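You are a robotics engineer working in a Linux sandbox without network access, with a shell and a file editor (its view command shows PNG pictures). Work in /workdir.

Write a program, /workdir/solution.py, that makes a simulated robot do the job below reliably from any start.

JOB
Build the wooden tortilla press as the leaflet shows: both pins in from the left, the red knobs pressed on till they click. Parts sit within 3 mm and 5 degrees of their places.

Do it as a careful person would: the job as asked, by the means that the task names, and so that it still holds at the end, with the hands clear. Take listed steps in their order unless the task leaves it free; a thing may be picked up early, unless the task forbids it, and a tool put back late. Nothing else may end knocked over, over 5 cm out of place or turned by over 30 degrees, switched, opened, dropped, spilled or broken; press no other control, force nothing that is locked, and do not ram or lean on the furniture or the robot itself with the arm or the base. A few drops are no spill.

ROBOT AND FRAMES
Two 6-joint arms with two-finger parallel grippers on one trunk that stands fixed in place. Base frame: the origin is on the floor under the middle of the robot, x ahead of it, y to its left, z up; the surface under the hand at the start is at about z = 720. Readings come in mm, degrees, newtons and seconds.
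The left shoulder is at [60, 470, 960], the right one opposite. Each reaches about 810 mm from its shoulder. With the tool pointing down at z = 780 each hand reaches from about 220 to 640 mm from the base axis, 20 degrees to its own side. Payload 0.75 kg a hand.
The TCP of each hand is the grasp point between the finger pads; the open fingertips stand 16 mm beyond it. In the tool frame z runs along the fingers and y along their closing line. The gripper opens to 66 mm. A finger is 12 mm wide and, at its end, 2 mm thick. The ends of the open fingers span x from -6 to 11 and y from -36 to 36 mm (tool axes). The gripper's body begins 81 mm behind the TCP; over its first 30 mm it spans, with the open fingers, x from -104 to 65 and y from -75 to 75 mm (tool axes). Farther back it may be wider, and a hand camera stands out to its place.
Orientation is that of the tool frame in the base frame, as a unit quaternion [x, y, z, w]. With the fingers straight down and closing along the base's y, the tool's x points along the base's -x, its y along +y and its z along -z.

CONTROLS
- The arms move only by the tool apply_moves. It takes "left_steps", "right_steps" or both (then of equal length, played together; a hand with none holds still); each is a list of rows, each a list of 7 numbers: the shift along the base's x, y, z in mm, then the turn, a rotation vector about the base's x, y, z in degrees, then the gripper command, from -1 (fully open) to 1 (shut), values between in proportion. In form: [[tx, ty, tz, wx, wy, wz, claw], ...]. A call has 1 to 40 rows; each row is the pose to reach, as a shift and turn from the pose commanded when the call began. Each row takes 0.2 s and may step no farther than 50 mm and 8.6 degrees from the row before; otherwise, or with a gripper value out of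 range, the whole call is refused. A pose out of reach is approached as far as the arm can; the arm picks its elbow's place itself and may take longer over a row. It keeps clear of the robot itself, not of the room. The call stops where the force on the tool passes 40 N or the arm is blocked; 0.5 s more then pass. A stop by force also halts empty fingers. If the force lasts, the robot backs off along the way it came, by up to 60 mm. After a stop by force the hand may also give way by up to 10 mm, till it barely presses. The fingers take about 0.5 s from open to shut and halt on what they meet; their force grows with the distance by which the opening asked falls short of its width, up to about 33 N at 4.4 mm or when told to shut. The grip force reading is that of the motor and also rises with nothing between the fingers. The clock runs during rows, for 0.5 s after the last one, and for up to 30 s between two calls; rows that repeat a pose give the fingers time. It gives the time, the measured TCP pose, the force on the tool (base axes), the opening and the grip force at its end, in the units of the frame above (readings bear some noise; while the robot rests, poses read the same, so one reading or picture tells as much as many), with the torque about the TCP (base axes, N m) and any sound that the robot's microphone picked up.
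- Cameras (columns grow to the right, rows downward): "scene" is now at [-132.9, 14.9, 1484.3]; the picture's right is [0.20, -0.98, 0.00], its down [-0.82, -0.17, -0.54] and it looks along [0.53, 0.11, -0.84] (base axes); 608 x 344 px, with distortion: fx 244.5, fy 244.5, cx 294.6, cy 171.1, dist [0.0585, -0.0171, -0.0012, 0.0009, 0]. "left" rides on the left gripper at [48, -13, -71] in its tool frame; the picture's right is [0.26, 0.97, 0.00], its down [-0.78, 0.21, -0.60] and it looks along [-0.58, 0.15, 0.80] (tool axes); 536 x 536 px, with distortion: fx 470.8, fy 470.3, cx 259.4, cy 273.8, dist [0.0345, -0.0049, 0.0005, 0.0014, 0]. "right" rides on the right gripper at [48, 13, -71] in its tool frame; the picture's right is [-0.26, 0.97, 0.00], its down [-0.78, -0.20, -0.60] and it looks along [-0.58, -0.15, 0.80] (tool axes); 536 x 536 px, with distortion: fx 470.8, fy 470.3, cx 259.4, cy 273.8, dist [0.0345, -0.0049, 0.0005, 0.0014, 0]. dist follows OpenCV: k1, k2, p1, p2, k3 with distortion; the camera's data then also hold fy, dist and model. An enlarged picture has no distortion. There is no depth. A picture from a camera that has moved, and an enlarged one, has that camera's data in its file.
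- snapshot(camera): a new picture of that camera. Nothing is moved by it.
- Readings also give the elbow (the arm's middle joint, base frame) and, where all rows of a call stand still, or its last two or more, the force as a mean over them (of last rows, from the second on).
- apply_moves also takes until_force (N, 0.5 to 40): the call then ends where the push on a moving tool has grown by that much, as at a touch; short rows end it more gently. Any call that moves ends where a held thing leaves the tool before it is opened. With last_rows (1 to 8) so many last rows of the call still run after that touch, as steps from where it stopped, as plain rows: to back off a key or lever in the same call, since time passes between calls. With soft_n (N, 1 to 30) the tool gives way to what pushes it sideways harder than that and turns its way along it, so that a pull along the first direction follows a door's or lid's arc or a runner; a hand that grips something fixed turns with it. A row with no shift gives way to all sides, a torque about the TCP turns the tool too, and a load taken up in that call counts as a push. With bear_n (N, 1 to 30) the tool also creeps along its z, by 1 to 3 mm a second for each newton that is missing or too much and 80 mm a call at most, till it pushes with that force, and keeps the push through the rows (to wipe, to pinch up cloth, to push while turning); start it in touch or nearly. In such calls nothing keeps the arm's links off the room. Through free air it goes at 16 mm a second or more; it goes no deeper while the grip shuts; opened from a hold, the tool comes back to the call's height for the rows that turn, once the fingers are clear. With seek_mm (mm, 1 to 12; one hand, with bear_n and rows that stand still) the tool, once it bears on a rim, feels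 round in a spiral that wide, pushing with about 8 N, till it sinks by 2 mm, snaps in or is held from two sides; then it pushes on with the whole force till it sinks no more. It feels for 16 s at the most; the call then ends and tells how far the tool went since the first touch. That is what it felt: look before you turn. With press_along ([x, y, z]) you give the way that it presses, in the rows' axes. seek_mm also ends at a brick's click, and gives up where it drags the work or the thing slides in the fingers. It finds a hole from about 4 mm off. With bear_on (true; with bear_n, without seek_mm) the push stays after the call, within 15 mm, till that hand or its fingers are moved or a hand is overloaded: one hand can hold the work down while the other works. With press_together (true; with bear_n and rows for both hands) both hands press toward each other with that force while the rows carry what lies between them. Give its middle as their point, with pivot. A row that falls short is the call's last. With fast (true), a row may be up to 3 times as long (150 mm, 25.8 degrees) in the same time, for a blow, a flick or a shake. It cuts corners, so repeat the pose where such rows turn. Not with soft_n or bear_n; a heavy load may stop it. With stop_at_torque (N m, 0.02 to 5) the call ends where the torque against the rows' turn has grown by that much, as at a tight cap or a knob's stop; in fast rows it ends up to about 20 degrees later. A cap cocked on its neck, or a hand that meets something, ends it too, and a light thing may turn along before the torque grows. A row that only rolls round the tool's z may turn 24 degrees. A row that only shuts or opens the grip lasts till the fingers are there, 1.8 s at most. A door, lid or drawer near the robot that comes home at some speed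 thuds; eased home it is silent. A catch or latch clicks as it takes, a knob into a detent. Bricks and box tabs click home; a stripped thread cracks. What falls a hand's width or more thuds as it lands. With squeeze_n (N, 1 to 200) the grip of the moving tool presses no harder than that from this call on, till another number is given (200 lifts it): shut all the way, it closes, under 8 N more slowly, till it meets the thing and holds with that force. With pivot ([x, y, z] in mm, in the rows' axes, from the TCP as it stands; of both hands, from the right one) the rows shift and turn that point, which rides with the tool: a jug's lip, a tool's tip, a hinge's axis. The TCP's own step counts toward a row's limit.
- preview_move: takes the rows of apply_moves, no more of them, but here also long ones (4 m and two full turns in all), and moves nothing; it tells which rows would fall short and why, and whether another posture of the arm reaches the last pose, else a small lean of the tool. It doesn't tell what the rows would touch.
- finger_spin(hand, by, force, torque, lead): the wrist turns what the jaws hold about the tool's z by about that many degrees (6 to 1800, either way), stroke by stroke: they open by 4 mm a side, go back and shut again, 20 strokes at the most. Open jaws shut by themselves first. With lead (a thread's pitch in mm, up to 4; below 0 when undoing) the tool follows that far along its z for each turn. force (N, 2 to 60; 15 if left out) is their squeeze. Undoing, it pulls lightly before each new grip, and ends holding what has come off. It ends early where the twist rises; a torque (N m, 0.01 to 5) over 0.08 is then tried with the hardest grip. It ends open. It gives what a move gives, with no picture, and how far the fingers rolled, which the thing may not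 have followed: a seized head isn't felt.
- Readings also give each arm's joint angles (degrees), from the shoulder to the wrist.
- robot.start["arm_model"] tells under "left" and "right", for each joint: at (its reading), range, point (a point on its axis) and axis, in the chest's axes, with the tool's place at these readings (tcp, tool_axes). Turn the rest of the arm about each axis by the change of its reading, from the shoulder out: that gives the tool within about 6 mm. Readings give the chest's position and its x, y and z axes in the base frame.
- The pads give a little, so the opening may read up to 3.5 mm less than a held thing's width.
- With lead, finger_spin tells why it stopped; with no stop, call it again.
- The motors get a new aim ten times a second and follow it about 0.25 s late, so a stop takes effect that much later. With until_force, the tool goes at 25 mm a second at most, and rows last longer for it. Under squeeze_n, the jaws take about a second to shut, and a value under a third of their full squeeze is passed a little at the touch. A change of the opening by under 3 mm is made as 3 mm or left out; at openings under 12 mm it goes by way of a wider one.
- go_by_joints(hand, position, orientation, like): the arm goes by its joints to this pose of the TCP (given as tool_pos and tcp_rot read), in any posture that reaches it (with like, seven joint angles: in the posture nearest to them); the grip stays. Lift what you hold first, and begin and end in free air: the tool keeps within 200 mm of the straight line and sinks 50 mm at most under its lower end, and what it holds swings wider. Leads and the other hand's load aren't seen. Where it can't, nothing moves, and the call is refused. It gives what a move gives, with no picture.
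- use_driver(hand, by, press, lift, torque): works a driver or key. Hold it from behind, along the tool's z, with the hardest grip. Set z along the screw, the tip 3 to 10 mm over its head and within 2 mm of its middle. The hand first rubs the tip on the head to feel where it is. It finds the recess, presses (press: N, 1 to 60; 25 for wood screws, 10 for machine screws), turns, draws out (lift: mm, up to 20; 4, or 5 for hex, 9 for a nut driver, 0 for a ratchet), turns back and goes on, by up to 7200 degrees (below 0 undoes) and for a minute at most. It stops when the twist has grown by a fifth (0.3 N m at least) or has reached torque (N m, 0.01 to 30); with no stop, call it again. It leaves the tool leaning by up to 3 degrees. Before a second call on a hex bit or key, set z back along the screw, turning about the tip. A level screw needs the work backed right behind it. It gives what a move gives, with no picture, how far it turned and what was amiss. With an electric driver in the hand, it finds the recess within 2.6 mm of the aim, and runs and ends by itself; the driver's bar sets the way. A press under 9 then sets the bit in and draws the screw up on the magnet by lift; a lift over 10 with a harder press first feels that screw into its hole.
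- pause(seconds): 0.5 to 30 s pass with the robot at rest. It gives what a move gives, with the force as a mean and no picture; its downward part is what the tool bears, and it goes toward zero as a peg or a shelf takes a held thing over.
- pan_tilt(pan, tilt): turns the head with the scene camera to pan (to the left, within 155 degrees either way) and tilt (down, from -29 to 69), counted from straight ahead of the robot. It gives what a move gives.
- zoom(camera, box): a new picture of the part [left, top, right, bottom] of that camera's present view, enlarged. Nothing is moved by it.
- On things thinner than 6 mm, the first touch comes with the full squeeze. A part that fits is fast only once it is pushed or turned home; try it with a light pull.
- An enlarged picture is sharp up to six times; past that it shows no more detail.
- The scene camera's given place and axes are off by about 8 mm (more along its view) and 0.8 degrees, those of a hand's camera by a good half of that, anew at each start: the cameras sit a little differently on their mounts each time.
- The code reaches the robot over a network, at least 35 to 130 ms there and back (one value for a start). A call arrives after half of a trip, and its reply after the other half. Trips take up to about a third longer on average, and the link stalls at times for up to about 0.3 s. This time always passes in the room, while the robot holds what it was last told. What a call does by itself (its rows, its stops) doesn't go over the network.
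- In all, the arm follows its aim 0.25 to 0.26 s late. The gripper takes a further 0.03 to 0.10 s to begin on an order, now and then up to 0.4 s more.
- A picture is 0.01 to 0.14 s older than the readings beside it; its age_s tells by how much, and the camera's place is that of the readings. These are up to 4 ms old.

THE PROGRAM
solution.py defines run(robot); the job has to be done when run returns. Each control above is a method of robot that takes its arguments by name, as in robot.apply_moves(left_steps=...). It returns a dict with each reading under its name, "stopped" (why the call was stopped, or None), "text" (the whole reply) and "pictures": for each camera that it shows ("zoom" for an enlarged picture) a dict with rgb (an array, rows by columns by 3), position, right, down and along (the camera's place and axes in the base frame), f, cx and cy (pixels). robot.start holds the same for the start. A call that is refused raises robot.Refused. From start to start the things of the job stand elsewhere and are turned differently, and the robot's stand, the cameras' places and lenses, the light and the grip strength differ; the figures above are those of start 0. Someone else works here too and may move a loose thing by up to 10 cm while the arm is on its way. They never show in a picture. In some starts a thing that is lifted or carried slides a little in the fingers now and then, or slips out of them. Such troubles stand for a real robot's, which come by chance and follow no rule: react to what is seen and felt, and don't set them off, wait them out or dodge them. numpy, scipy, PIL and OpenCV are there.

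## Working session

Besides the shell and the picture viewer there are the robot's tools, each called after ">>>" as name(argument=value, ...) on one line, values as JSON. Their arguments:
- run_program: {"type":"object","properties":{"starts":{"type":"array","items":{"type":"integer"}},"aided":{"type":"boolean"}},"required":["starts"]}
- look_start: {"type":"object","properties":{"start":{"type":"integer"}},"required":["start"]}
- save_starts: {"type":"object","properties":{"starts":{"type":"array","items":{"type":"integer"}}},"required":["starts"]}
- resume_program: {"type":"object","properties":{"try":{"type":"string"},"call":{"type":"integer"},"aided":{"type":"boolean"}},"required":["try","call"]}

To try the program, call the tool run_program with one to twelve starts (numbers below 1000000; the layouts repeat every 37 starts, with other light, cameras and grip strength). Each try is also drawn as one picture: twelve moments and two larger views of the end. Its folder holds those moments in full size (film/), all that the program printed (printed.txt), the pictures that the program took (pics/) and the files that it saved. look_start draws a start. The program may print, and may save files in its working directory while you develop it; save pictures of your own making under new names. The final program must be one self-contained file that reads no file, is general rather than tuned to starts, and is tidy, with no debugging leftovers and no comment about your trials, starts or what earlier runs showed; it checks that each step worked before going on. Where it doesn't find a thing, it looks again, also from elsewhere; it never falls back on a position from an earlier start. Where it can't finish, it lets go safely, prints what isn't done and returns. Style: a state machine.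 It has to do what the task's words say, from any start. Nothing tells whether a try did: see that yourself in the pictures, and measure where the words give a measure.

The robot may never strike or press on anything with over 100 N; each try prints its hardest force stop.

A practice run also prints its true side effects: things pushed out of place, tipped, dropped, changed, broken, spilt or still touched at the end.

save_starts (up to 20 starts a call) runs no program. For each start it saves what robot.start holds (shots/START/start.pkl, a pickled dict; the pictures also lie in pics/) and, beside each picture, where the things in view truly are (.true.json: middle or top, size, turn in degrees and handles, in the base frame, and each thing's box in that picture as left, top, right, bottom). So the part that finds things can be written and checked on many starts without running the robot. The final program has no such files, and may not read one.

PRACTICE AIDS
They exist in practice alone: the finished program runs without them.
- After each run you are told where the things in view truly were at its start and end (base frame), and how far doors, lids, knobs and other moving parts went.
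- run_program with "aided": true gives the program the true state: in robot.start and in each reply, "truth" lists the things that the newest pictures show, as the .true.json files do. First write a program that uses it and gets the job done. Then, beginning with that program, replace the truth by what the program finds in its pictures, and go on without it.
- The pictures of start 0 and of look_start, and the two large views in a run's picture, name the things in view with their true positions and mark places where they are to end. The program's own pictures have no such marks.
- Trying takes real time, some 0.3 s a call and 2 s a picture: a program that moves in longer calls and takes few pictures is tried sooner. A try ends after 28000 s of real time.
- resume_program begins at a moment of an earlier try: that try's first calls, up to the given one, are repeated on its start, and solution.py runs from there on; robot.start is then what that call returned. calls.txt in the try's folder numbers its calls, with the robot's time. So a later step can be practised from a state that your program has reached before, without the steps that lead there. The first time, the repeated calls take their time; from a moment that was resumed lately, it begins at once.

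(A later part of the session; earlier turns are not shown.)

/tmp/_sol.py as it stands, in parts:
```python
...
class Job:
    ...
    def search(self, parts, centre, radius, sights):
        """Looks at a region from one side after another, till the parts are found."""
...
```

```bash
cd /workdir; cat src/g_grasps.py; cat dev/x4.py dev/cfg.py dev/fresh.sh dev/res.sh dev/show.sh dev/sol.py
```

```text
# ------------------------------------------------------------------------------------------------ planning grasps

# Where a part can be pinched: the closing axis, the width, the point between the pads, and how poor a hold that is.
GRIPS = {"block": [(X, 32, (0, 0, 28), 0), (Y, 22, (0, 0, 28), 0.5), (Z, 58, (0, 0, 15), 3)],
         "post": [(X, 32, (0, 0, 52), 0), (Y, 30, (0, 0, 48), 0.3)],
         "lid": [(Y, 40, (-11, 0, 29), 0)],
         "bar": [(Y, 32, (0, 0, 0), 0), (Y, 32, (22, 0, 0), 1.5), (Z, 14, (0, 0, 0), 1)],
         "lever": [(Y, 24, (0, 0, 0), 0), (Z, 24, (0, 0, 0), 1)],
         "pin": [(X, 22, (0, 8, 0), 0), (X, 10, (0, -25, 0), 2)],
         "knob": [(X, 22, (0, -10, 0), 0), (Y, 19, (0, -9.5, 0), 2)]}
# A loose part may be met a little askew, so that the jaws turn it as they shut: the tool's turn, and its cost.
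SKEWS = [(0 * Z, 0), *((sign * turn, cost) for turn, cost in ((15 * Z, 2.5), (30 * Z, 6), (10 * X, 4)) for sign in (1, -1))]
LIFTS = [40 * Z, 18 * Z]


class Grasp:
    """The tool's pose in a part's axes, the width between the pads, and how poor a hold it is."""

    def __init__(self, T, width, cost=0.0, family=None):
        self.pose, self.width, self.cost, self.family = T, width, cost, family


@functools.cache
def grasps(kind):
    found, seen = [], set()
    for (across, width, point, cost), sign, angle in itertools.product(GRIPS[kind], (1, -1), range(0, 360, 15)):
        T, along = pose(point), carry(pose(turn=angle * across), np.roll(across, 1))
        T[:3, :3] = np.c_[np.cross(sign * across, along), sign * across, along]
        family = min(tuple((S @ T).round(2).ravel()) for S in SYMMETRIES[kind])
        if family not in seen:
            seen.add(family)
            found += [Grasp(T @ pose(depth * Z - FINGERTIP), width, cost + (11 - depth) / 5, family) for depth in (11, 8, 5.5, 3.5, 1.5)]
    return found


def standoff(kind, T):
    """How far the tool, at the pose T in a part's axes, has to draw back for the fingers to be well clear of the part."""
    points = carry(inv(T), SHAPES[kind].skin)
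    return max(35.0, FINGERTIP[2] + 12 - points[np.abs(points[:, 0] - FINGERTIP[0]) < 20, 2].min(initial=0))


class Stance(NamedTuple):
    """An arm at a part: the part's pose, the tool's pose, and how wide the jaws can open there."""
    cost: float
    arm: Arm
    grasp: Grasp
    part: np.ndarray
    tool: np.ndarray
    opening: float

    @property
    def price(self):
        return self.cost + self.grasp.cost


class Planner:
    """Finds grasps that suit a part both where it lies and where it has to go."""

    def __init__(self, rig, bench, part):
        self.bench, self.part, self.kind = bench, part, part.kind
        self.clutter = rig.clutter([part, *(arm.tool for arm in rig.arms)])
        self.itself = Cluster([(part.kind, np.eye(4))])

    @staticmethod
    def effort(arm, T, offsets):
        lean = np.arccos(np.clip(-T[2, 2], -1, 1)) / DEGREE
        if lean > 72 or (strain := arm.strain(T)) == np.inf:
            return np.inf
        return (strain + arm.strain(shifted(T, offsets[0]))) / 2 + (lean / 50) ** 2

    def stance(self, arm, grasp, T, offsets, skews=SKEWS[:1], least=1.8):
        """The best way to have the part at the pose T, or at one that looks the same, and to carry it by the offsets."""
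        options, best = [], None
        for S, (turn, penalty) in itertools.product(SYMMETRIES[self.kind], skews):
            askew = grasp.pose @ pose(10 * Z, turn) @ pose(-10 * Z)
            options.append((penalty + self.effort(arm, T @ S @ askew, offsets), T @ S, askew))
        for cost, part, askew in sorted(options, key=lambda option: option[0])[:8]:
            tool, back = part @ askew, standoff(self.kind, askew)
            if cost >= (best.cost if best else np.inf) or arm.strain(tool @ pose(-back * Z)) == np.inf:
                continue
            for play in (14, 8) if np.allclose(askew, grasp.pose) else (30, 20):
                opening = min(grasp.width + play, WIDE_OPEN)
                opened, shut = empty_hand(arm.name, opening), empty_hand(arm.name, grasp.width)
                checks = [(self.clutter, opened, tool), (self.itself, opened, askew),
                          *((self.clutter, opened, tool @ pose(-share * back * Z)) for share in (0.4, 1)),
                          *((self.clutter, shut, shifted(tool, offset)) for offset in (0 * Z, *offsets))]
                room = 30.0
                for cluster, hand, where in checks:
                    room = min(room, cluster.clearance(hand, where)) if room >= least else room
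                total = cost + 0.6 * max(6 - room, 0) + 2 * max(2 - room, 0)
                if room >= least and total < (best.cost if best else np.inf):
                    best = Stance(total, arm, grasp, part, tool, opening)
        return best

    def stances(self, arms, T, offsets, skews=SKEWS[:1], least=1.8):
        found = (self.stance(arm, grasp, T, offsets, skews, least) for arm in arms for grasp in grasps(self.kind))
        return {(stance.arm, stance.grasp): stance for stance in found if stance}

    @staticmethod
    def blindness(stance, nose, way):
        """How badly the hand's camera sees the part's nose go in."""
        camera = stance.tool @ stance.arm.camera.local
        sight = unit(carry(stance.part, nose) - camera[:3, 3])
        return 2 * max(abs(sight @ way) - 0.6, 0) + 4 * (sight @ camera[:3, 2] < 0.87)

    def direct(self, picks, places, nose, way):
        """The cost and the stance at the pick of the best grasp that serves at both ends."""
        options = [(pick.price + places[key].cost + self.blindness(places[key], nose, way), pick)
                   for key, pick in picks.items() if key in places]
        return min(options, key=lambda option: option[0], default=(np.inf, None))

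    def rests(self):
        """Poses in which the part could wait for another grasp, in an empty cradle or on the table, and how poor each is."""
        board, rolls = self.bench.board, self.kind in ("pin", "knob")
        for T in (board.pose @ pose(place) for place in STOCK[self.kind] if rolls):
            if not self.bench.overlaps(self.part, T):
                yield T, 0.0
        for (x, y), up in itertools.product(((350, 190), (350, -190), (340, 330), (340, -330)), UPWARD[self.kind]):
            for T in resting_poses(self.kind, up, 30):
                penalty = carry(T, SHAPES[self.kind].middle)[2] / 20 + (4 if rolls and up[2] else 0)
                T = shifted(T, (x, y + board.at[1], board.at[2] - BOARD_THICKNESS))
                if self.clutter.clearance(self.itself, shifted(T, 12 * Z)) > 10:
                    yield T, penalty

    def staged(self, picks, places):
        """The best way by a rest on the table: its cost, the stance at the pick and the stance at the rest."""
        def families(stances):
            found = {}
            for stance in sorted(stances, key=lambda stance: stance.price):
                found.setdefault((stance.arm, stance.grasp.family), []).append(stance)
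            return list(found.values())[:24]

        def legs(groups, T):
            variants = [T @ S for S in SYMMETRIES[self.kind][::max(1, len(SYMMETRIES[self.kind]) // 8)]]
            efforts = [min(self.effort(group[0].arm, V @ group[0].grasp.pose, LIFTS) for V in variants) for group in groups]
            return sorted(((group[0].price + effort, group) for group, effort in zip(groups, efforts)), key=lambda leg: leg[0])

        def checked(options, T):
            for stance in (stance for cost, group in options[:8] if cost < np.inf for stance in group):
                if rest := self.stance(stance.arm, stance.grasp, T, LIFTS):
                    return stance.price + rest.cost, stance, rest
            return np.inf, None, None

        picks, places, best = families(picks), families(places), (np.inf, None, None)
        options = []
        for T, penalty in self.rests():
            if picks and (first := legs(picks, T))[0][0] < np.inf:
                second = legs(places, T)
                options.append((penalty + first[0][0] + (second[0][0] if places else 0), penalty, T, first, second))
        for least, penalty, T, first, second in sorted(options, key=lambda option: option[0]):
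            if least >= best[0]:
                break
            cost, pick, rest = checked(first, T)
            cost += penalty + (checked(second, T)[0] if places else 0)
            best = min(best, (cost, pick, rest), key=lambda option: option[0])
        return best


def touching(rig, arm, body, point, way, ahead=0 * X, keep_off=()):
    """A tool pose in which the shut fingers touch a body near a point, ready to push along `way` and to go on by `ahead`."""
    hand, target = empty_hand(arm.name, 0), Cluster([(body.kind, body.pose)])
    tools, options, best = [arm.tool for arm in rig.arms], [], (np.inf, None)
    clutter, fixed = rig.clutter(tools, keep_off, body), rig.clutter([*tools, body])
    for heading, lean, roll in itertools.product(range(0, 360, 15), (10, 14, 18, 24, 32, 45, 58), range(0, 360, 15)):
        rotation = pointing(heading, lean, roll)
        T = shifted(rotation, point - carry(rotation, FINGERTIP))
        if (square := rotation[:3, 2] @ way) > -0.13 and (strain := arm.strain(T)) < np.inf:
            options.append(((strain + arm.strain(shifted(T, ahead))) / 2 + 4 * (1 - square), T))
    for cost, T in sorted(options, key=lambda option: option[0]):
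        if cost >= best[0]:
            break
        back = 0.0
        while back < 15 and (gap := target.clearance(hand, shifted(T, -back * way))) < -0.2:
            back -= gap
        T = shifted(T, -back * way)
        room = min([clutter.clearance(hand, T), *(fixed.clearance(hand, shifted(T, ahead * k / 5)) for k in range(1, 6) if ahead.any())])
        if back < 15 and room > 0.5 and clutter.clearance(hand, shifted(T, -6 * way)) > -1:
            best = min(best, (cost + back / 4 + 0.6 * max(8 - room, 0), T), key=lambda option: option[0])
    if best[1] is None:
        raise Trouble(f"the {arm.name} fingers cannot get at the {body.kind}")
    return best[1]

# ---- dev wrapper
_CFG = dict(stop=None, resume=None)
def _rel(job, body):
    T = inv(job.base.pose) @ body.pose
    return '%s %s' % (T[:3, 3], turn_of(T))
def _wrap(cls, name, after=None):
    f = getattr(cls, name)
    def g(s, *a, **k):
        n0 = _DEV['n']
        try: r = f(s, *a, **k)
        except Trouble as e:
            _say('  !', name, e); raise
        if after: after(s, r, n0, *a, **k)
        return r
    setattr(cls, name, g)
def _sd(job, body, other, point): return np.sqrt(np.diag(job.belief.doubt(body, other, point)))
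def _after_watch(s, r, n0, moved):
    arm = s.arm; part = arm.held; nose = carry(part.pose, MATINGS[part.kind].nose)
    _say('  watch', r, 'nose', carry(inv(s.seat(s.step)), nose) - MATINGS[part.kind].nose, 'ang %.1f' % s.misfit(s.step, part)[2], 'sd', _sd(s, part, s.base, nose), 'F', arm.force, 'gap', arm.gap)
_wrap(Job, 'watch', _after_watch)
_wrap(Job, 'look_at_base', lambda s, r, n0, *a: _say('  base', s.base.local[:3, 3], turn_of(s.base.local), 'ends', s.bench.base_ends.round(1).tolist()))
_wrap(Job, 'plan', lambda s, r, n0, parts: _say('  plan', r[0].kind, r[0].middle, r[1].arm.name, 'cost %.1f+%.1f' % (r[1].cost, r[1].grasp.cost), 'z', r[1].tool[:3, 2].round(2).tolist(), 'open', r[1].opening, 'tip', carry(r[1].grasp.pose, FINGERTIP)))
_wrap(Job, 'release', lambda s, r, n0, st, part, parent: _say('  released', _rel(s, part)))
_wrap(Rig, 'settle', lambda s, r, n0, arm, T, nose=FINGERTIP, *a, **k: _say('  settle', arm.name[0], _DEV['n'] - n0, 'calls miss', carry(T, nose) - carry(arm.pose, nose), 'ang %.1f' % apart(T, arm.pose)[1], 'F', arm.force))
_wrap(Rig, 'press', lambda s, r, n0, goals, *a, **k: _say('  press', _DEV['n'] - n0, 'calls', *('%s miss %s F %s' % (arm.name[0], carry(T, nose) - carry(arm.pose, nose), arm.force) for arm, (T, nose, _) in goals.items())))
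_wrap(Rig, 'grip', lambda s, r, n0, arm, opening: _say('  grip', arm.name[0], opening, '->', arm.gap))
_wrap(Rig, 'travel', lambda s, r, n0, arm, T: _say('  travel', arm.name[0], carry(arm.pose, FINGERTIP), 'miss %.1f %.1f' % apart(T, arm.pose), 'q', arm.q.round(0)))
class _Stop(Exception): pass
_NAMES = dict(block='hinge block', post='lever post', lid='press lid', bar='pressure bar', lever='press lever', pin='steel pin', knob='red knob', base='press base')
def _truth(s, every):
    things = _DEV['truth']['things'] if isinstance(_DEV['truth'], dict) else _DEV['truth']
    out = []
    for part in [s.base, *list(s.placed.values())[0 if every else -2:]]:
        same = [np.array(t.get('centre', (0, 0, 0))) - part.middle for t in things if t['name'] == _NAMES[part.kind]]
        if same and min(map(length, same)) < 25: out.append('%s %s' % (part.kind, min(same, key=length)))
    _say('  truth-belief', *out)
def _state(name):
    f = getattr(Job, name)
    def g(s):
        _say('=====', name, s.step.name, s.attempts.get((s.state, s.step)), 'cpu %.0f' % _time.process_time())
        if name in ('next_step', 'return_base', 'report'):
            for step, part in list(s.placed.items())[-1 if name == 'next_step' else 0:]:
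                _say('  placed', step.name, _rel(s, part), 'misfit', np.array(s.misfit(step, part)))
        if name in ('next_step', 'return_base', 'report') and _DEV['truth']: _truth(s, name != 'next_step')
        _dump('state%04d_%s' % (_DEV['n'], name), s)
        if _CFG['stop'] and _CFG['stop'](s, name): raise _Stop
        try: return f(s)
        except Trouble as e:
            _say('  TROUBLE', e); raise
    setattr(Job, name, g)
for _n in 'survey draw_base next_step pick set_aside mate push_home let_go return_base report'.split(): _state(_n)
def run(robot):
    _register()
    if _CFG['resume']:
        job = _pickle.load(open(_CFG['resume'], 'rb')); job.rig.robot = robot
        new = {s.name: s for s in STEPS}; job.step = new[job.step.name]; job.attempts = {}
        job.placed = {new[s.name]: p for s, p in job.placed.items()}; job.clicked = {new[s.name] for s in job.clicked}
        _DEV['n'] = int(_os.path.basename(_CFG['resume'])[5:9])
        if _CFG.get('fix'): _CFG['fix'](job)
    else: job = Job(robot)
    _DEV['job'] = job
    try: job.run()
    except _Stop: _say('stopped by request')
    except Exception:
        import traceback; _say(traceback.format_exc()); raise
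_CFG['stop'] = lambda s, name: s.attempts.get((s.state, s.step), 0) > 4 and name not in ('next_step','return_base')
#!/bin/bash
cd /workdir; echo "_CFG['stop'] = lambda s, name: s.attempts.get((s.state, s.step), 0) > 4 and name not in ('next_step','return_base')" > dev/cfg.py; dev/build.sh dev/x4.py dev/cfg.py
#!/bin/bash
# res.sh RUN CALL_STATE [stop-expression] [fix-body]
cd /workdir; r=$1; [[ $r == *_* ]] && d=$(printf %03d ${r%_*})_start${r#*_} || d=$(printf %03d $r)_*; f=$(ls /workdir/runs/$d/st/state$2*.pkl | head -1); echo $f
cat > dev/cfg.py <<EOT
_CFG['stop'] = lambda s, name: (s.attempts.get((s.state, s.step), 0) > 3 and name not in ('next_step', 'return_base')) or (${3:-False})
_CFG['resume'] = '$f'
def _fix(job):
    ${4:-pass}
_CFG['fix'] = _fix
EOT
dev/build.sh dev/x4.py dev/cfg.py
#!/bin/bash
# show.sh RUN[_startN] from to : condensed log
r=$1; [[ $r == *_* ]] && d=$(printf %03d ${r%_*})_start${r#*_} || d=$(printf %03d $r)_*
awk -v a=${2:-0} -v b=${3:-99999} '$1>=a && $1<=b' /workdir/runs/$d/dev.txt | grep -v "${4:- look 0\| look 1\|   base \[}" | sed 's/  */ /g; s/\[ /[/g' | cut -c1-${5:-190}
"loads the sections of the solution as one module"
import glob,sys,json,cv2,pickle,os,time
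_src=''.join(open(f).read() for f in sorted(glob.glob('/workdir/src/[a-y]_*.py')))
if '\nclass Job' not in _src: _src+='\nclass Job: pass\n'
_dev=open('/workdir/src/z_dev.py').read();_src+=_dev[:_dev.index('_call = Rig.call')]+_dev[_dev.index('def _overlay'):_dev.index('def _montage')]
open('/tmp/_sol.py','w').write(_src)
exec(compile(_src,'/tmp/_sol.py','exec'),globals())
np.set_printoptions(precision=2,suppress=True,linewidth=170)
overlay=_overlay
def load_pic(f):
    j=json.load(open(f[:-4]+'.json'));im=cv2.imread(f)[:,:,::-1].copy()
    if 'dist' in j: im=cv2.undistort(im,np.array([[j['f'],0,j['cx']],[0,j.get('fy',j['f']),j['cy']],[0,0,1]]),np.array(j['dist'],float),None,np.array([[j['f'],0,j['cx']],[0,j['f'],j['cy']],[0,0,1]]))
    j['rgb']=im;return j
def save(f,ims,cols=None):
    if not isinstance(ims,list): ims=[ims]
    cols=cols or len(ims);h=max(i.shape[0] for i in ims);w=max(i.shape[1] for i in ims)
    M=np.zeros((h*((len(ims)+cols-1)//cols),w*cols,3),np.uint8)
    for k,i in enumerate(ims): M[k//cols*h:k//cols*h+i.shape[0],k%cols*w:k%cols*w+i.shape[1]]=i
    cv2.imwrite(f,M[:,:,::-1])
def dots(im,uv,c=(0,0,255)):
    for u in uv: cv2.circle(im,(int(round(u[0]*16)),int(round(u[1]*16))),12,c,-1,cv2.LINE_AA,4)
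def rundir(n): return glob.glob('/workdir/runs/%03d_%s'%(int(str(n).split('_')[0]),'start'+str(n).split('_')[1] if '_' in str(n) else '*'))[0]
def state(n,tag): return pickle.load(open(sorted(glob.glob(rundir(n)+'/st/*%s.pkl'%tag))[0],'rb'))
def log(n): return [json.loads(l) for l in open(rundir(n)+'/log.jsonl')]
SHAPES['heap']=SHAPES['shirt']
```

```bash
cd /workdir; cat src/a_geometry.py | head -80; sed -n 130,240p src/b_shapes.py
```

```text
"""Builds the wooden tortilla press.

Every part has an edge model that is fitted to the pictures of the head and hand cameras. One Kalman filter
holds the poses of the parts together with the errors of the arms and cameras, so each picture also calibrates
the robot. The far end of the base is beyond a square grasp, so the base is drawn out of its brackets for the
work and slid home afterwards. The job itself is the state machine in the class Job.

Lengths are in mm, angles in degrees, and poses are 4 x 4 matrices.
"""
import enum
import functools
import itertools
from typing import NamedTuple

import cv2
import numpy as np
from scipy.spatial.transform import Rotation

# ------------------------------------------------------------------------------------------------ poses

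X, Y, Z = AXES = np.eye(3)
DEGREE = np.pi / 180


def pose(at=(0, 0, 0), turn=(0, 0, 0)):
    """The pose with this origin and this rotation vector."""
    T = np.eye(4)
    T[:3, :3] = cv2.Rodrigues(np.asarray(turn, float) * DEGREE)[0]
    T[:3, 3] = at
    return T


def turned(*turns):
    """The rotation made of these rotation vectors, each in the axes that the ones before it leave."""
    T = np.eye(4)
    for turn in turns:
        T = T @ pose(turn=turn)
    return T


def inv(T):
    back = np.eye(4)
    back[:3, :3] = T[:3, :3].T
    back[:3, 3] = -T[:3, 3] @ T[:3, :3]
    return back


def carry(T, points):
    return np.asarray(points, float) @ T[:3, :3].T + T[:3, 3]


def shifted(T, by):
    moved = T.copy()
    moved[:3, 3] += by
    return moved


def turn_of(T):
    return Rotation.from_matrix(T[:3, :3]).as_rotvec() / DEGREE


def length(v):
    return np.sqrt(np.sum(np.square(v), axis=-1))


def unit(v):
    return v / (length(v)[..., None] + 1e-12)


def apart(A, B):
    """Distance and angle between two poses."""
    return length(A[:3, 3] - B[:3, 3]), length(turn_of(inv(A) @ B))


def blend(A, B, share):
    T = A @ pose(turn=share * turn_of(inv(A) @ B))
    T[:3, 3] += share * (B[:3, 3] - A[:3, 3])
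    return T




# The board's origin lies on its top under the middle of the base, and the base's in the middle of its own top.
TABLE_Z, BOARD_THICKNESS, BASE_THICKNESS, BRACKET_HEIGHT, TENON = 720.0, 9.0, 28.0, 8.0, 14.0
FAR_MORTISE, NEAR_MORTISE = np.array([100.0, 31.5, 0.0]), np.array([-100.0, 27.5, 0.0])
BLOCK_HOLE, POST_HOLE, LID_HOLE, LEVER_HOLE = 28.2 * Z, 64.5 * Z, np.array([84.2, 0, 28.2]), -101.0 * X
PIN_LENGTH, PIN_HEAD, KNOB_LENGTH = 98.0, 14.0, 19.0
FINGERTIP, WIDE_OPEN = np.array([2.8, 0.0, 16.0]), 66.0
STOCK = {"lid": [(0.7, -330.3, 0)], "lever": [(1, -195, 12)], "knob": [(40, -125.5, 14), (-40, -125.5, 14)],
         "post": [(-100, 295, 14), (-34, 295, 14)], "block": [(34, 295, 14), (100, 295, 14)], "bar": [],
         "pin": [(40, 226, 16), (-40, 226, 16)]}


def board_shape():
    shape = Shape(5.0).box((-135, -430, -BOARD_THICKNESS), (135, 430, 0), without=[-Z])
    shape.box((-125, 273, 0), (125, 317, 12), without=[-Z])
    shape.bulk((-420, -700, -60), (330, 700, -BOARD_THICKNESS))
    shape.step = 3.0
    for sx, sy in itertools.product((-1, 1), (-1, 1)):
        for x, y in ((121, 56), (91, 86)):
            low, high = np.sort([[sx * x, sy * y, 0], [sx * 131, sy * 96, BRACKET_HEIGHT]], axis=0)
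            shape.box(low, high, without=[-Z])
    for x, y, z in STOCK["pin"]:
        for dx, dy in itertools.product((-8.5, 8.5), (-16, -76)):
            shape.bulk((x + dx - 3, y + dy - 3, 0), (x + dx + 3, y + dy + 3, z))
    for x, y, z in STOCK["knob"]:
        for low, high, top in ((-12, -8.2, 6.8), (-8.2, 8.2, 3), (8.2, 12, 6.8)):
            shape.bulk((x + low, y - 21, 0), (x + high, y + 1.5, top))
    return shape


def base_shape():
    shape = Shape(3.0).box((-120, -85, -BASE_THICKNESS), (120, 85, 0), without=[-Z])
    shape.rectangle((-120.2, 0, -13.6), 60 * Y, 2.9 * Z, -X)
    shape.ring(0.3 * Z, Z, 62, ridge=True).ring(0.3 * Z, Z, 36, ridge=True)
    shape.step = 1.5
    for side in (-1, 1):
        shape.rectangle(FAR_MORTISE * (1, side, 1), 11.5 * X, 6.5 * Y, Z)
        shape.rectangle(NEAR_MORTISE * (1, side, 1), 7.5 * X, 10.5 * Y, Z)
    return shape


def upright_shape(half, height, hole, tenon):
    """A hinge block or lever post, with the origin in the middle of its shoulder."""
    shape = Shape().box((-16, -half, 0), (16, half, height), 1.2)
    shape.box((-tenon[0], -tenon[1], 1.5 - TENON), (*tenon, 0), without=[Z, -Z])
    shape.rectangle(-TENON * Z, (tenon[0] - 1.5) * X, (tenon[1] - 1.5) * Y, -Z)
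    return shape.ring(hole + half * Y, Y, 5.7).ring(hole - half * Y, -Y, 5.7)


def lid_shape():
    shape = Shape(3.0).box((-97.5, -85, 0), (66.6, 85, 17.6), 1.7).box((-89.4, -20, 17.6), (97.7, 20, 37.8), 1.7)
    for x in (-60, 10):
        shape.cylinder((x, 0, 37.8), (x, 0, 47), 3.75, (True, False))
    return shape.ring(LID_HOLE + 20 * Y, Y, 5.5).ring(LID_HOLE - 20 * Y, -Y, 5.5)


def lever_shape():
    shape = Shape(3.0).box((-115, -12, -12), (49.3, 12, 12), 1.9).box((49.3, -12, -12), (115, 12, 12), 5.0, without=[-X])
    return shape.ring(LEVER_HOLE + 12 * Y, Y, 6).ring(LEVER_HOLE - 12 * Y, -Y, 6)


def bar_shape():
    shape = Shape().box((-52, -16, -7), (52, 16, 7), 1.2)
    for x, side in itertools.product((-35, 35), (-1, 1)):
        shape.ring((x, 0, 7 * side), side * Z, 4.55)
    return shape


def pin_shape():
    """The origin is under the head, and the tip points along -y."""
    shape = Shape(1.5).cylinder(0 * Y, PIN_HEAD * Y, 11).cylinder(-86 * Y, 0 * Y, 5, (False, False))
    return shape.cylinder(-95 * Y, -88 * Y, 3, (False, False)).bulk((-1.5, -PIN_LENGTH, -1.5), (1.5, -95, 1.5))


def knob_shape():
    """The origin is in the mouth of the hole, which faces +y."""
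    shape = Shape(1.5).cylinder(-16 * Y, 0 * Y, 11).ring(-KNOB_LENGTH * Y, -Y, 8, rim=True).ring(0 * Y, Y, 4.1)
    return shape.bulk((-5.5, -KNOB_LENGTH, -5.5), (5.5, -16, 5.5))


def finger_section(back):
    """The corners of the finger on the tool's +y side, this far back from its tip, with the jaws shut."""
    low, high, inner, outer = -2.1 - 0.348 * back, 7.7 + 0.215 * back, 0.09 * back, 2.2 + 0.4 * back
    return [(x, y, FINGERTIP[2] - back) for x, y in ((low, inner), (high, inner), (high, outer), (low, outer))]


def knuckle_shape():
    shape = Shape(8.0).wedge(finger_section(50), [(-34, 6, -62), (30, 6, -62), (30, 33, -62), (-34, 33, -62)])
    return shape.box((-34, 6, -81), (30, 33, -62))


def palm_shape(side):
    """The gripper's rail, its motor and wrist, the hand camera and the block opposite it."""
    shape = Shape(12.0).box((-30, -75, -111), (30, 75, -81)).box((-35, -30, -225), (35, 30, -111))
    shape.box((47, -13 * side - 12, -105), (72, -13 * side + 12, -73)).box((-104, -25, -160), (-35, 25, -105))
    return shape


SHAPES = {name: shape.finish() for name, shape in {
    "board": board_shape(), "base": base_shape(), "block": upright_shape(11, 44.2, BLOCK_HOLE, (11, 6)),
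    "post": upright_shape(15, 80.2, POST_HOLE, (7, 10)), "lid": lid_shape(), "lever": lever_shape(), "bar": bar_shape(),
    "pin": pin_shape(), "knob": knob_shape(),
    "finger": Shape().wedge(finger_section(0), finger_section(50)), "knuckle": knuckle_shape(),
    "left": palm_shape(1), "right": palm_shape(-1), "forearm": Shape(15.0).box((-FOREARM, -35, -35), (0, 35, 35)),
    "platform": Shape(15.0).box((-60, -620, 775), (180, 620, 838), without=[-X, -Z]),
    "screen": Shape().bulk((-400, -200, -100), (400, 8, 400)),
    "shirt": Shape(15.0).box((-110, -650, -9), (110, -450, 70)),
    "leaflet": Shape(12.0).wedge([(265, -190, 260), (275, -190, 260), (275, 190, 260), (265, 190, 260)],
                                 [(170, -190, -9), (370, -190, -9), (370, 190, -9), (170, 190, -9)])}.items()}
```

```bash
cd /workdir; cat src/z_dev.py; cat dev/t_lift.py; dev/show.sh 28_10 0 200 | head -70
```

```text
# ---- development harness (not part of the final program)
import json as _json, pickle as _pickle, sys as _sys, types as _types, time as _time, os as _os
np.set_printoptions(precision=1, suppress=True, linewidth=170)
_DEV = dict(n=0, looks=0, log=None, t=0.0, job=None, truth=None, cpu=_time.process_time())

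def _say(*a):
    if _DEV.get('out') is None: _DEV['out'] = open('dev.txt', 'w')
    print('%4d %5.0f' % (_DEV['n'], _DEV['t']), *a, file=_DEV['out'], flush=True)

def _register():
    m = _types.ModuleType('sol'); m.__dict__.update(globals()); _sys.modules['sol'] = m
    for k, v in list(globals().items()):
        if isinstance(v, type) and v.__module__ in (globals().get('__name__'), 'builtins') and k[0].isupper(): v.__module__ = 'sol'

Rig.__getstate__ = lambda s: {k: v for k, v in s.__dict__.items() if k != 'robot'}
View.__getstate__ = lambda s: {k: v for k, v in s.__dict__.items() if k not in ('maps', 'tone', 'rgb')} | {'png': cv2.imencode('.png', s.rgb)[1]}
def _setview(s, d):
    s.__dict__.update(d); s.rgb = cv2.imdecode(d['png'], 1); s.maps = {}
    s.tone = cv2.GaussianBlur(np.sqrt(s.rgb.astype(np.float32) / 255 + 0.02), (0, 0), 0.7)
View.__setstate__ = _setview
def _dump(name, what):
    _os.makedirs('st', exist_ok=True)
    with open('st/%s.pkl' % name, 'wb') as f: _pickle.dump(what, f)

_call = Rig.call
def _logged_call(s, name, **k):
    before = {a.name: a.q.tolist() for a in s.arms}
    r = _call(s, name, **k)
    _DEV['n'] += 1; _DEV['t'] = r.get('t', _DEV['t'])
    if r.get('truth'): _DEV['truth'] = r['truth']
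    if _DEV['log'] is None: _DEV['log'] = open('log.jsonl', 'w')
    d = {a: b for a, b in r.items() if a not in ('pictures', 'text', 'arm_model', 'truth')}
    d.update(n=_DEV['n'], name=name, args=k if name != 'apply_moves' else {a: (len(b) if a.endswith('steps') else b) for a, b in k.items()}, before=before,
             arms={a.name: dict(q=a.q, cmd=getattr(a, 'command', None), sense=a.sense, lead=a.lead, aim=a.aim, true=a.pose, held=a.held.kind if a.held else None) for a in s.arms})
    _DEV['log'].write(_json.dumps(d, default=lambda x: x.tolist()) + '\n'); _DEV['log'].flush()
    if r['stopped']: _say('STOP', r['stopped'][:150])
    for line in r['text'].split('\n'):
        if any(w in line.lower() for w in ('sound', 'heard', 'click', 'thud')): _say('SOUND', line[:150])
    return r
Rig.call = _logged_call

def _overlay(b, v, bodies):
    im = v.rgb.copy()
    for body, ch in b.visible(v, bodies).items():
        for u in b.samples(v, body, ch)[1]:
            cv2.circle(im, (int(round(u[0] * 16)), int(round(u[1] * 16))), 11, (0, 255, 255) if body.kind in ('finger', 'knob', 'bar', 'block', 'post') else (0, 0, 255), -1, cv2.LINE_AA, 4)
    return im

def _montage(name, ims):
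    _os.makedirs('ov', exist_ok=True)
    h = max(i.shape[0] for i in ims)
    cv2.imwrite('ov/%s.jpg' % name, np.hstack([np.pad(i, ((0, h - i.shape[0]), (0, 0), (0, 0))) for i in ims])[:, :, ::-1], [cv2.IMWRITE_JPEG_QUALITY, 92])

_look = Rig.look
def _logged_look(s, views, bodies, *a, **k):
    _DEV['looks'] += 1; tag = '%04d_%03d' % (_DEV['n'], _DEV['looks'])
    _dump('look' + tag, (_DEV['job'], views, bodies, a, k, _DEV['truth']))
    before = {arm: arm.pose for arm in s.arms}; t = _time.process_time()
    r = _look(s, views, bodies, *a, **k)
    _say('look', tag, ' '.join('%s %.2f' % (b.kind, x) for b, x in r.items()), '|', ' '.join('%s %.1f/%.1f' % (arm.name[0], *apart(T, arm.pose)) for arm, T in before.items()), 'cpu %.1f' % (_time.process_time() - t))
    _montage(tag, [_overlay(s.belief, v, [b for b in bodies if b.known]) for v in views])
    return r
Rig.look = _logged_look
from sol import *
for run,rng in (('28_10',(26,33)),('28_10',(94,101)),('28_5',(26,38)),('26_3',(28,36))):
    print(run)
    for e in log(run)[rng[0]:rng[1]]:
        if e['name']!='apply_moves': continue
        n='left' if 'left_steps' in e['args'] else 'right';a=e['arms'][n]
        T=np.array(a['true']);q=np.array(a['q']);sd=SIDES[n]
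        print(e['n'],n[0],'tip',carry(T,FINGERTIP).round(1),'cmd-q',(np.array(a['cmd'])-q).round(2),'F',e[n+'_contact_force'],'M',e[n+'_moment'],'gap',e[n+'_finger_gap'],'q',q.round() if e['n']==rng[0]+2 else '')
 0 0 ===== survey right hinge block 1 cpu 1
 8 12 travel l [450. 215.9 957.3] miss 3.8 0.5 q [29. 19. 81. 9. 76. -3.]
 9 15 travel r [454.8 -252.2 957.8] miss 1.7 0.2 q [25. 17. 85. 9. 74. -8.]
 12 24 travel r [327.9 -471.7 975.1] miss 2.2 0.2 q [0. -16. 120. -2. 74. -1.]
 13 27 travel l [494.6 380. 998.9] miss 1.1 0.4 q [10. 21. 71. 4. 92. -24.]
 15 27 ===== draw_base right hinge block 1 cpu 15
 16 38 travel l [326.8 471.6 975.2] miss 2.0 0.6 q [2. -15. 120. -5. 75. -3.]
 17 44 travel r [471.1 -69.1 786.4] miss 4.2 0.1 q [42. 49. 63. 9. 59. -53.]
 19 46 settle r 2 calls miss [0.3 -0.3 0.9] ang 0.3 F [-4.1 -4.1 -6.8]
 23 50 settle r 2 calls miss [0.2 0.8 1.1] ang 0.4 F [-12.7 -11.1 4. ]
 26 52 settle r 1 calls miss [0.3 -0. -0.5] ang 0.3 F [-16.7 -15.2 3.7]
 27 54 press 1 calls r miss [-0.1 0.1 1.5] F [-1. -1.4 4.5]
 28 56 grip r 0 -> 12.4
 31 61 press 3 calls r miss [0.8 -0.1 5.2] F [20.2 17.7 -17.7]
 32 62 press 1 calls r miss [-0.1 -0.5 -1.6] F [-23.2 -21.5 3.8]
 33 64 grip r 21.5 -> 21.4
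 36 66 ===== draw_base right hinge block 2 cpu 17
 37 68 travel r [472.9 -67. 789.4] miss 1.1 0.4 q [42. 50. 61. 8. 61. -53.]
 37 68 settle r 0 calls miss [-1. -0.3 -0.1] ang 0.4 F [21.6 18.1 -5.6]
 45 77 settle r 6 calls miss [0.4 -0.7 -0.3] ang 0.5 F [-0.4 0.4 -8.3]
 52 84 settle r 5 calls miss [0.1 -0.2 1.4] ang 0.6 F [-12.7 -13.7 3.7]
 53 86 press 1 calls r miss [0.2 0.9 0.9] F [-16.3 -14.6 5. ]
 54 87 grip r 0 -> 12.4
 57 92 press 3 calls r miss [0.4 -0.2 4.7] F [13.1 11.9 -18.5]
 58 93 press 1 calls r miss [0.3 0.1 -1.9] F [-19.7 -16.4 5.2]
 59 95 grip r 21.5 -> 21.4
 62 97 ===== draw_base right hinge block 3 cpu 19
 63 99 travel r [474.8 -65.7 792.3] miss 4.2 0.4 q [42. 50. 60. 8. 61. -53.]
 65 102 settle r 2 calls miss [-0.6 -0.3 -1.5] ang 0.3 F [1.9 0.7 -7.7]
 68 104 settle r 1 calls miss [-0.2 -0.2 0.8] ang 0.3 F [-3.2 -2.3 5.2]
 70 104 settle r 0 calls miss [-0.1 -0.2 -2.1] ang 0.3 F [-3.2 -2.3 5.2]
 72 108 press 2 calls r miss [-0.6 -0.8 -0.4] F [-1.9 -1.1 4.4]
 73 110 grip r 0 -> 12.4
 76 115 press 3 calls r miss [0.3 -0.1 4.1] F [9.4 7.6 -20.1]
 78 118 press 2 calls r miss [0.6 0. -0.8] F [-0.5 -0.9 5.5]
 79 119 grip r 21.5 -> 21.4
 82 121 ===== draw_base right hinge block 4 cpu 22
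 83 124 travel r [472.9 -65. 789.1] miss 1.7 0.3 q [43. 50. 61. 8. 61. -53.]
 84 125 settle r 1 calls miss [-0.7 -0.7 0.1] ang 0.3 F [18.7 17.6 -5.7]
 90 131 settle r 4 calls miss [-0.5 -0.4 -1.2] ang 0.0 F [10.8 9.7 -1.1]
 93 133 settle r 1 calls miss [-0.3 -0.3 -0.9] ang 0.3 F [-8.5 -7.2 4.3]
 94 135 press 1 calls r miss [-0.4 0.1 0.5] F [3.1 1.9 5.1]
 95 137 grip r 0 -> 12.4
 98 142 STOP stopped in row 4 (right hand): the force on the tool passed its limit at 40 N (the readings are from after the stop); the commanded pose is now the me
 100 143 press 5 calls r miss [1.4 1.2 6.4] F [8.4 8.5 -2.4]
 101 145 press 1 calls r miss [0.4 -0.4 -0.4] F [-19.2 -16.2 4.4]
 102 146 grip r 21.5 -> 21.4
 105 149 ===== draw_base right hinge block 5 cpu 24
 105 149 stopped by request
```

```bash
cd /workdir/dev; python t_lift.py; ./show.sh 28_10 0 200 'xxx' | grep ' base \['; ./show.sh 28_5 15 48 | head -30
```

```text
28_10
27 r tip [471.9 -68.6 742.7] cmd-q [ 0.13 -0.6   0.16 -0.   -0.3   0.06] F [-1.0, -1.4, 4.5] M [-0.25, 0.2, 0.09] gap 21.7 q 
28 r tip [471.7 -68.7 742.7] cmd-q [ 0.01 -1.31 -0.57 -0.01  0.1  -0.02] F [-7.6, -5.1, -0.3] M [0.44, -0.38, -0.06] gap 12.4 q [ 42.  54.  62.   9.  55. -54.]
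29 r tip [471.2 -69.4 747.8] cmd-q [-0.11 -3.94 -0.87 -0.03  0.38 -0.05] F [12.2, 12.4, -16.4] M [0.18, -0.03, -0.02] gap 12.4 q 
30 r tip [471.4 -69.5 749. ] cmd-q [-0.08 -4.63 -0.29  0.03 -0.22 -0.08] F [10.7, 10.7, -18.0] M [0.09, 0.1, 0.04] gap 12.4 q 
31 r tip [471.9 -68.6 751.6] cmd-q [ 0.01 -4.96 -0.42  0.08 -0.4  -0.29] F [20.2, 17.7, -17.7] M [-0.23, 0.74, 0.05] gap 12.4 q 
32 r tip [472.1 -68.1 744.3] cmd-q [-0.02 -0.76 -0.47  0.1  -0.63  0.01] F [-23.2, -21.5, 3.8] M [0.31, -0.57, -0.1] gap 12.4 q 
33 r tip [473.5 -67.5 745.6] cmd-q [-0.01 -1.34 -0.23  0.22  0.04 -0.08] F [-11.9, -10.1, 1.7] M [0.15, -0.34, 0.04] gap 21.4 q 
28_10
95 r tip [471.9 -66.5 744.2] cmd-q [-0.06 -1.63 -0.39 -0.    0.02  0.07] F [8.3, 6.9, 0.0] M [-0.38, 0.22, 0.05] gap 12.4 q 
96 r tip [471.1 -68.2 748.6] cmd-q [-0.11 -4.49 -0.06  0.11 -0.19 -0.01] F [24.2, 21.9, -18.1] M [-0.16, 0.65, 0.08] gap 12.4 q [ 42.  53.  62.   8.  56. -54.]
97 r tip [471.2 -68.  749.3] cmd-q [ 0.02 -5.07 -0.54 -0.01 -0.16  0.07] F [18.4, 16.7, -19.8] M [0.05, 0.08, 0.06] gap 12.4 q 
98 r tip [471.9 -67.1 750.8] cmd-q [ 0.01 -5.55 -0.6   0.   -0.29 -0.05] F [-0.9, 0.2, -2.3] M [0.33, -0.03, -0.05] gap 12.7 q 
101 r tip [471.  -67.2 744.6] cmd-q [-0.07 -0.61 -0.79  0.01 -0.01  0.26] F [-19.2, -16.2, 4.4] M [0.07, -0.44, -0.1] gap 12.4 q 
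28_5
29 r tip [425.5 -68.4 760.2] cmd-q [ 0.05 -0.25 -0.1  -0.05 -0.08  0.03] F [4.3, 4.6, 4.3] M [-0.31, 0.34, 0.0] gap 21.4 q 
30 r tip [425.1 -69.  744.8] cmd-q [ 0.03 -0.48 -0.59  0.03  0.09  0.04] F [-16.1, -19.0, 3.5] M [0.39, -0.23, 0.03] gap 21.4 q 
31 r tip [425.2 -69.1 744.8] cmd-q [ 0.06 -1.55 -0.18 -0.05 -0.08 -0.05] F [8.0, 10.7, -0.7] M [-0.49, 0.06, -0.06] gap 12.6 q 
32 r tip [424.8 -70.  749.7] cmd-q [-0.18 -4.23 -0.52 -0.09  0.56 -0.17] F [3.2, 4.9, -18.4] M [0.41, -0.22, -0.02] gap 12.6 q 
33 r tip [426.6 -69.1 756.2] cmd-q [-0.1  -4.45  0.11 -0.14 -0.35  0.05] F [11.4, 14.1, -14.8] M [0.37, 0.18, -0.03] gap 12.8 q 
34 r tip [426.6 -67.9 760. ] cmd-q [ 0.14 -4.27 -0.35 -0.11 -0.17 -0.26] F [4.9, 5.6, -14.9] M [0.26, 0.02, -0.05] gap 12.9 q 
35 r tip [264.5 -66.8 756.9] cmd-q [ 0.64 -2.82  0.39  0.85 -0.24 -0.64] F [12.2, 17.2, -7.6] M [-0.44, -0.09, -0.08] gap 12.6 q 
36 r tip [262.7 -64.6 740.8] cmd-q [-0.29 -0.28 -0.25 -0.07 -0.62 -0.73] F [-7.0, -11.8, 8.9] M [-0.55, -0.23, -0.22] gap 13.4 q 
37 r tip [262.9 -64.7 739.8] cmd-q [-0.4   0.09 -0.46 -0.12  0.03 -0.04] F [-5.7, -1.8, 7.7] M [-0.69, -0.34, -0.01] gap 13.4 q 
38 r tip [262.8 -64.8 739.4] cmd-q [-0.42  0.03 -0.14 -0.1  -0.04  0.01] F [-6.3, -5.5, 7.7] M [0.09, -0.52, -0.02] gap 13.4 q 
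26_3
29 l tip [425.5  38.  758.8] cmd-q [ 0.02 -1.8  -0.86  0.2  -0.05 -0.2 ] F [-5.1, 6.7, -3.2] M [0.0, 0.06, -0.04] gap 21.6 q 
30 l tip [425.6  36.6 759.5] cmd-q [ 0.14 -1.87 -0.79  0.05  0.08 -0.17] F [-5.9, 8.1, -4.2] M [-0.36, -0.23, 0.04] gap 21.6 q [ 48.  52.  62.   6.  61. -45.]
31 l tip [426.5  36.  746.2] cmd-q [-0.17 -0.61 -0.44  0.08 -0.01 -0.04] F [-16.5, 16.3, 3.6] M [-0.4, -0.24, 0.06] gap 21.6 q 
32 l tip [426.7  36.1 746.4] cmd-q [ 0.02 -1.11 -0.48  0.1  -0.13 -0.09] F [-15.3, 17.1, 0.1] M [-0.48, -0.21, 0.0] gap 12.6 q 
33 l tip [426.2  37.  749.8] cmd-q [-0.12 -3.54 -0.72 -0.16  0.39  0.22] F [3.1, -5.7, -14.3] M [-0.31, -0.25, -0.05] gap 12.6 q 
34 l tip [426.3  36.6 751.7] cmd-q [-0.14 -3.99 -0.29 -0.06 -0.3   0.02] F [14.6, -18.4, -12.8] M [0.17, 0.33, -0.02] gap 12.6 q 
35 l tip [426.2  35.8 748.2] cmd-q [-0.08 -0.49 -1.01  0.16 -0.01 -0.19] F [-16.9, 19.0, 3.0] M [-0.07, -0.26, 0.07] gap 12.6 q 
36 l tip [426.2  35.3 748.2] cmd-q [-0.01 -1.23 -0.26  0.06 -0.24 -0.23] F [-5.5, 7.0, 0.1] M [-0.29, -0.15, 0.04] gap 21.6 q 
 21 46 base [0.1 -0.1 28.1] [0. -0. 0.] ends [[-119.9, -0.1, 0.0], [120.1, -0.1, 0.1]]
 25 50 base [0.1 -0.1 28.1] [0. -0. 0.] ends [[-119.9, -0.1, 0.0], [120.1, -0.1, 0.1]]
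 36 66 base [0.2 -0. 28.4] [-0. -0.2 -0.3] ends [[-119.7, 0.6, 0.1], [120.3, -0.7, 0.8]]
 39 68 base [0.2 -0. 28.6] [-0.1 -0.2 -0.3] ends [[-119.7, 0.6, 0.2], [120.3, -0.7, 1.0]]
 47 77 base [0.2 -0. 28.7] [-0. -0.2 -0.3] ends [[-119.7, 0.6, 0.2], [120.3, -0.7, 1.1]]
 62 97 base [0.1 0.1 28.7] [-0.1 -0.2 -0.3] ends [[-119.8, 0.7, 0.3], [120.2, -0.6, 1.1]]
 67 102 base [0.1 0.1 28.8] [-0.1 -0.2 -0.3] ends [[-119.8, 0.7, 0.4], [120.2, -0.6, 1.3]]
 70 104 base [0.2 0. 28.8] [-0.1 -0.2 -0.3] ends [[-119.7, 0.6, 0.4], [120.3, -0.6, 1.3]]
 82 121 base [0.2 0.1 28.8] [-0.1 -0.2 -0.3] ends [[-119.7, 0.7, 0.5], [120.3, -0.5, 1.2]]
 86 125 base [0.2 0.1 28.9] [-0.1 -0.2 -0.3] ends [[-119.7, 0.7, 0.5], [120.3, -0.6, 1.4]]
 92 131 base [0.2 0.1 28.9] [-0.1 -0.2 -0.3] ends [[-119.7, 0.7, 0.5], [120.3, -0.5, 1.4]]
 105 149 base [-0.7 -0.6 28.7] [-0.1 -0.2 -0.3] ends [[-120.6, -0.0, 0.3], [119.4, -1.1, 1.2]]
 15 26 ===== draw_base right hinge block 1 cpu 16
 16 38 travel l [326.2 471. 976.1] miss 2.6 0.6 q [0. -16. 120. -1. 75. 3.]
 17 43 travel r [425. -67.6 788.6] miss 4.2 0.3 q [50. 49. 62. -3. 69. -38.]
 21 49 settle r 4 calls miss [1.5 0.1 0.3] ang 0.3 F [9. 9.7 -6.8]
 26 54 settle r 3 calls miss [-0.6 -0.4 -1.5] ang 0.3 F [4.2 3.8 3.3]
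 29 56 settle r 1 calls miss [-0.1 0.1 -0.9] ang 0.3 F [4.3 4.6 4.3]
 30 58 press 1 calls r miss [0.3 0.7 1.5] F [-16.1 -19. 3.5]
 31 59 grip r 0 -> 12.6
 34 64 press 3 calls r miss [-0.4 -1.2 -1.1] F [4.9 5.6 -14.9]
 38 76 press 3 calls r miss [1.7 -2. -2.2] F [-6.3 -5.5 7.7]
 39 77 grip r 21.5 -> 21.2
 42 80 ===== draw_base right hinge block 2 cpu 18
 42 80 ===== next_step right hinge block 1 cpu 18
 42 80 truth-belief base [-2.2 0.4 1.2]
 42 80 ===== pick right hinge block 1 cpu 18
 42 80 plan block [572.8 254.1 757.2] left cost 3.6+0.0 z [0.0, -0.71, -0.71] open 40 tip [0. -7.8 20.2]
 43 87 travel r [328.4 -469.7 980.1] miss 6.2 1.3 q [2. -16. 119. -4. 76. 4.]
 45 98 travel l [571.3 276.1 788.3] miss 4.0 0.4 q [5. 48. 76. 51. 63. -110.]
```

```bash
cd /workdir/dev; cat > t_sh.py <<'E'
import re,glob,numpy as np,collections
W=collections.defaultdict(list);R=collections.defaultdict(list)
for f in sorted(glob.glob('/workdir/runs/0[12]*/dev.txt')):
    run=f.split('/')[3]
    if int(run[:3])<17: continue
    step=None;last=None
    for l in open(f):
        m=re.search(r'===== (\w+) (.*?) (\d+|None) cpu',l)
        if m: step=m.group(2).split()[-1]
        if ' look ' in l: last=l
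        if ('  watch' in l or 'released' in l) and last:
            s=[float(x) for x in re.findall(step+r' ([\d.]+)',last.split('|')[0])]
            (W if 'watch' in l else R)[step].append((run[:3]+run[9:],s))
for D in (W,R):
    for k,v in D.items():
        print(k,len(v),' '.join('/'.join('%d'%(100*x) for x in s) for r,s in v[-26:]))
    print()
E
python t_sh.py
```

```text
block 60 88/47 87/44 94/48 97/96 94 93 89 93 91 88/94 84/89 92/94 94/91 91 94 95 95 92 78 90/87 93/84 97/92 95/95 95/93 94/97 95/91
post 40 92 95 96/94 100/96 97/95 95/96 47/92 46 44 47 45 46 47 33 43 37 37 34 90 42/90 17/30 27/96 25/90 20/87 20/88 20/90
lid 25 93 92 91 92 92 91 92 92 91 91 93 92 91 96 94 95 96 91 55 94 69 65 75 86 96
pin 58 73/87 86/71 89/72 93/75 90/77 86/73 75/87 72/88 69/86 75/92 80/87 88/76 94/76 89/75 90/77 81/76 89/88 78/91 86 83 84 82 83 84 82 98
knob 23 87/72 90 89/100 92/91 84 89/100 96/95 90/91 88/72 89/94 94/83 94/65 95/84 94/95 92/92 91/87 90/79 93/93 92/94 88/91 89/63 89/80 83/86
bar 10 95 91 94 92 93 98 91 94 92 92
lever 79 77 67 66 64 51 56 65 90 95 80 94 97 99 99 97 97 99 68 91 95 90 85 81 94 99 95

block 14 90 95/93 87 96/93 83 97/67 99/65 95/65 96/67 94 98/84 83 93/94 83/92
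post 5 99 95/96 98 89/88 24/96
lid 3 98 97 97
pin 4 83/80 49/95 87/93 93
knob 5 71/100 85/95 92/92 90/90 90/85
bar 2 95 96
lever 6 70 73 76 68 70 62
```

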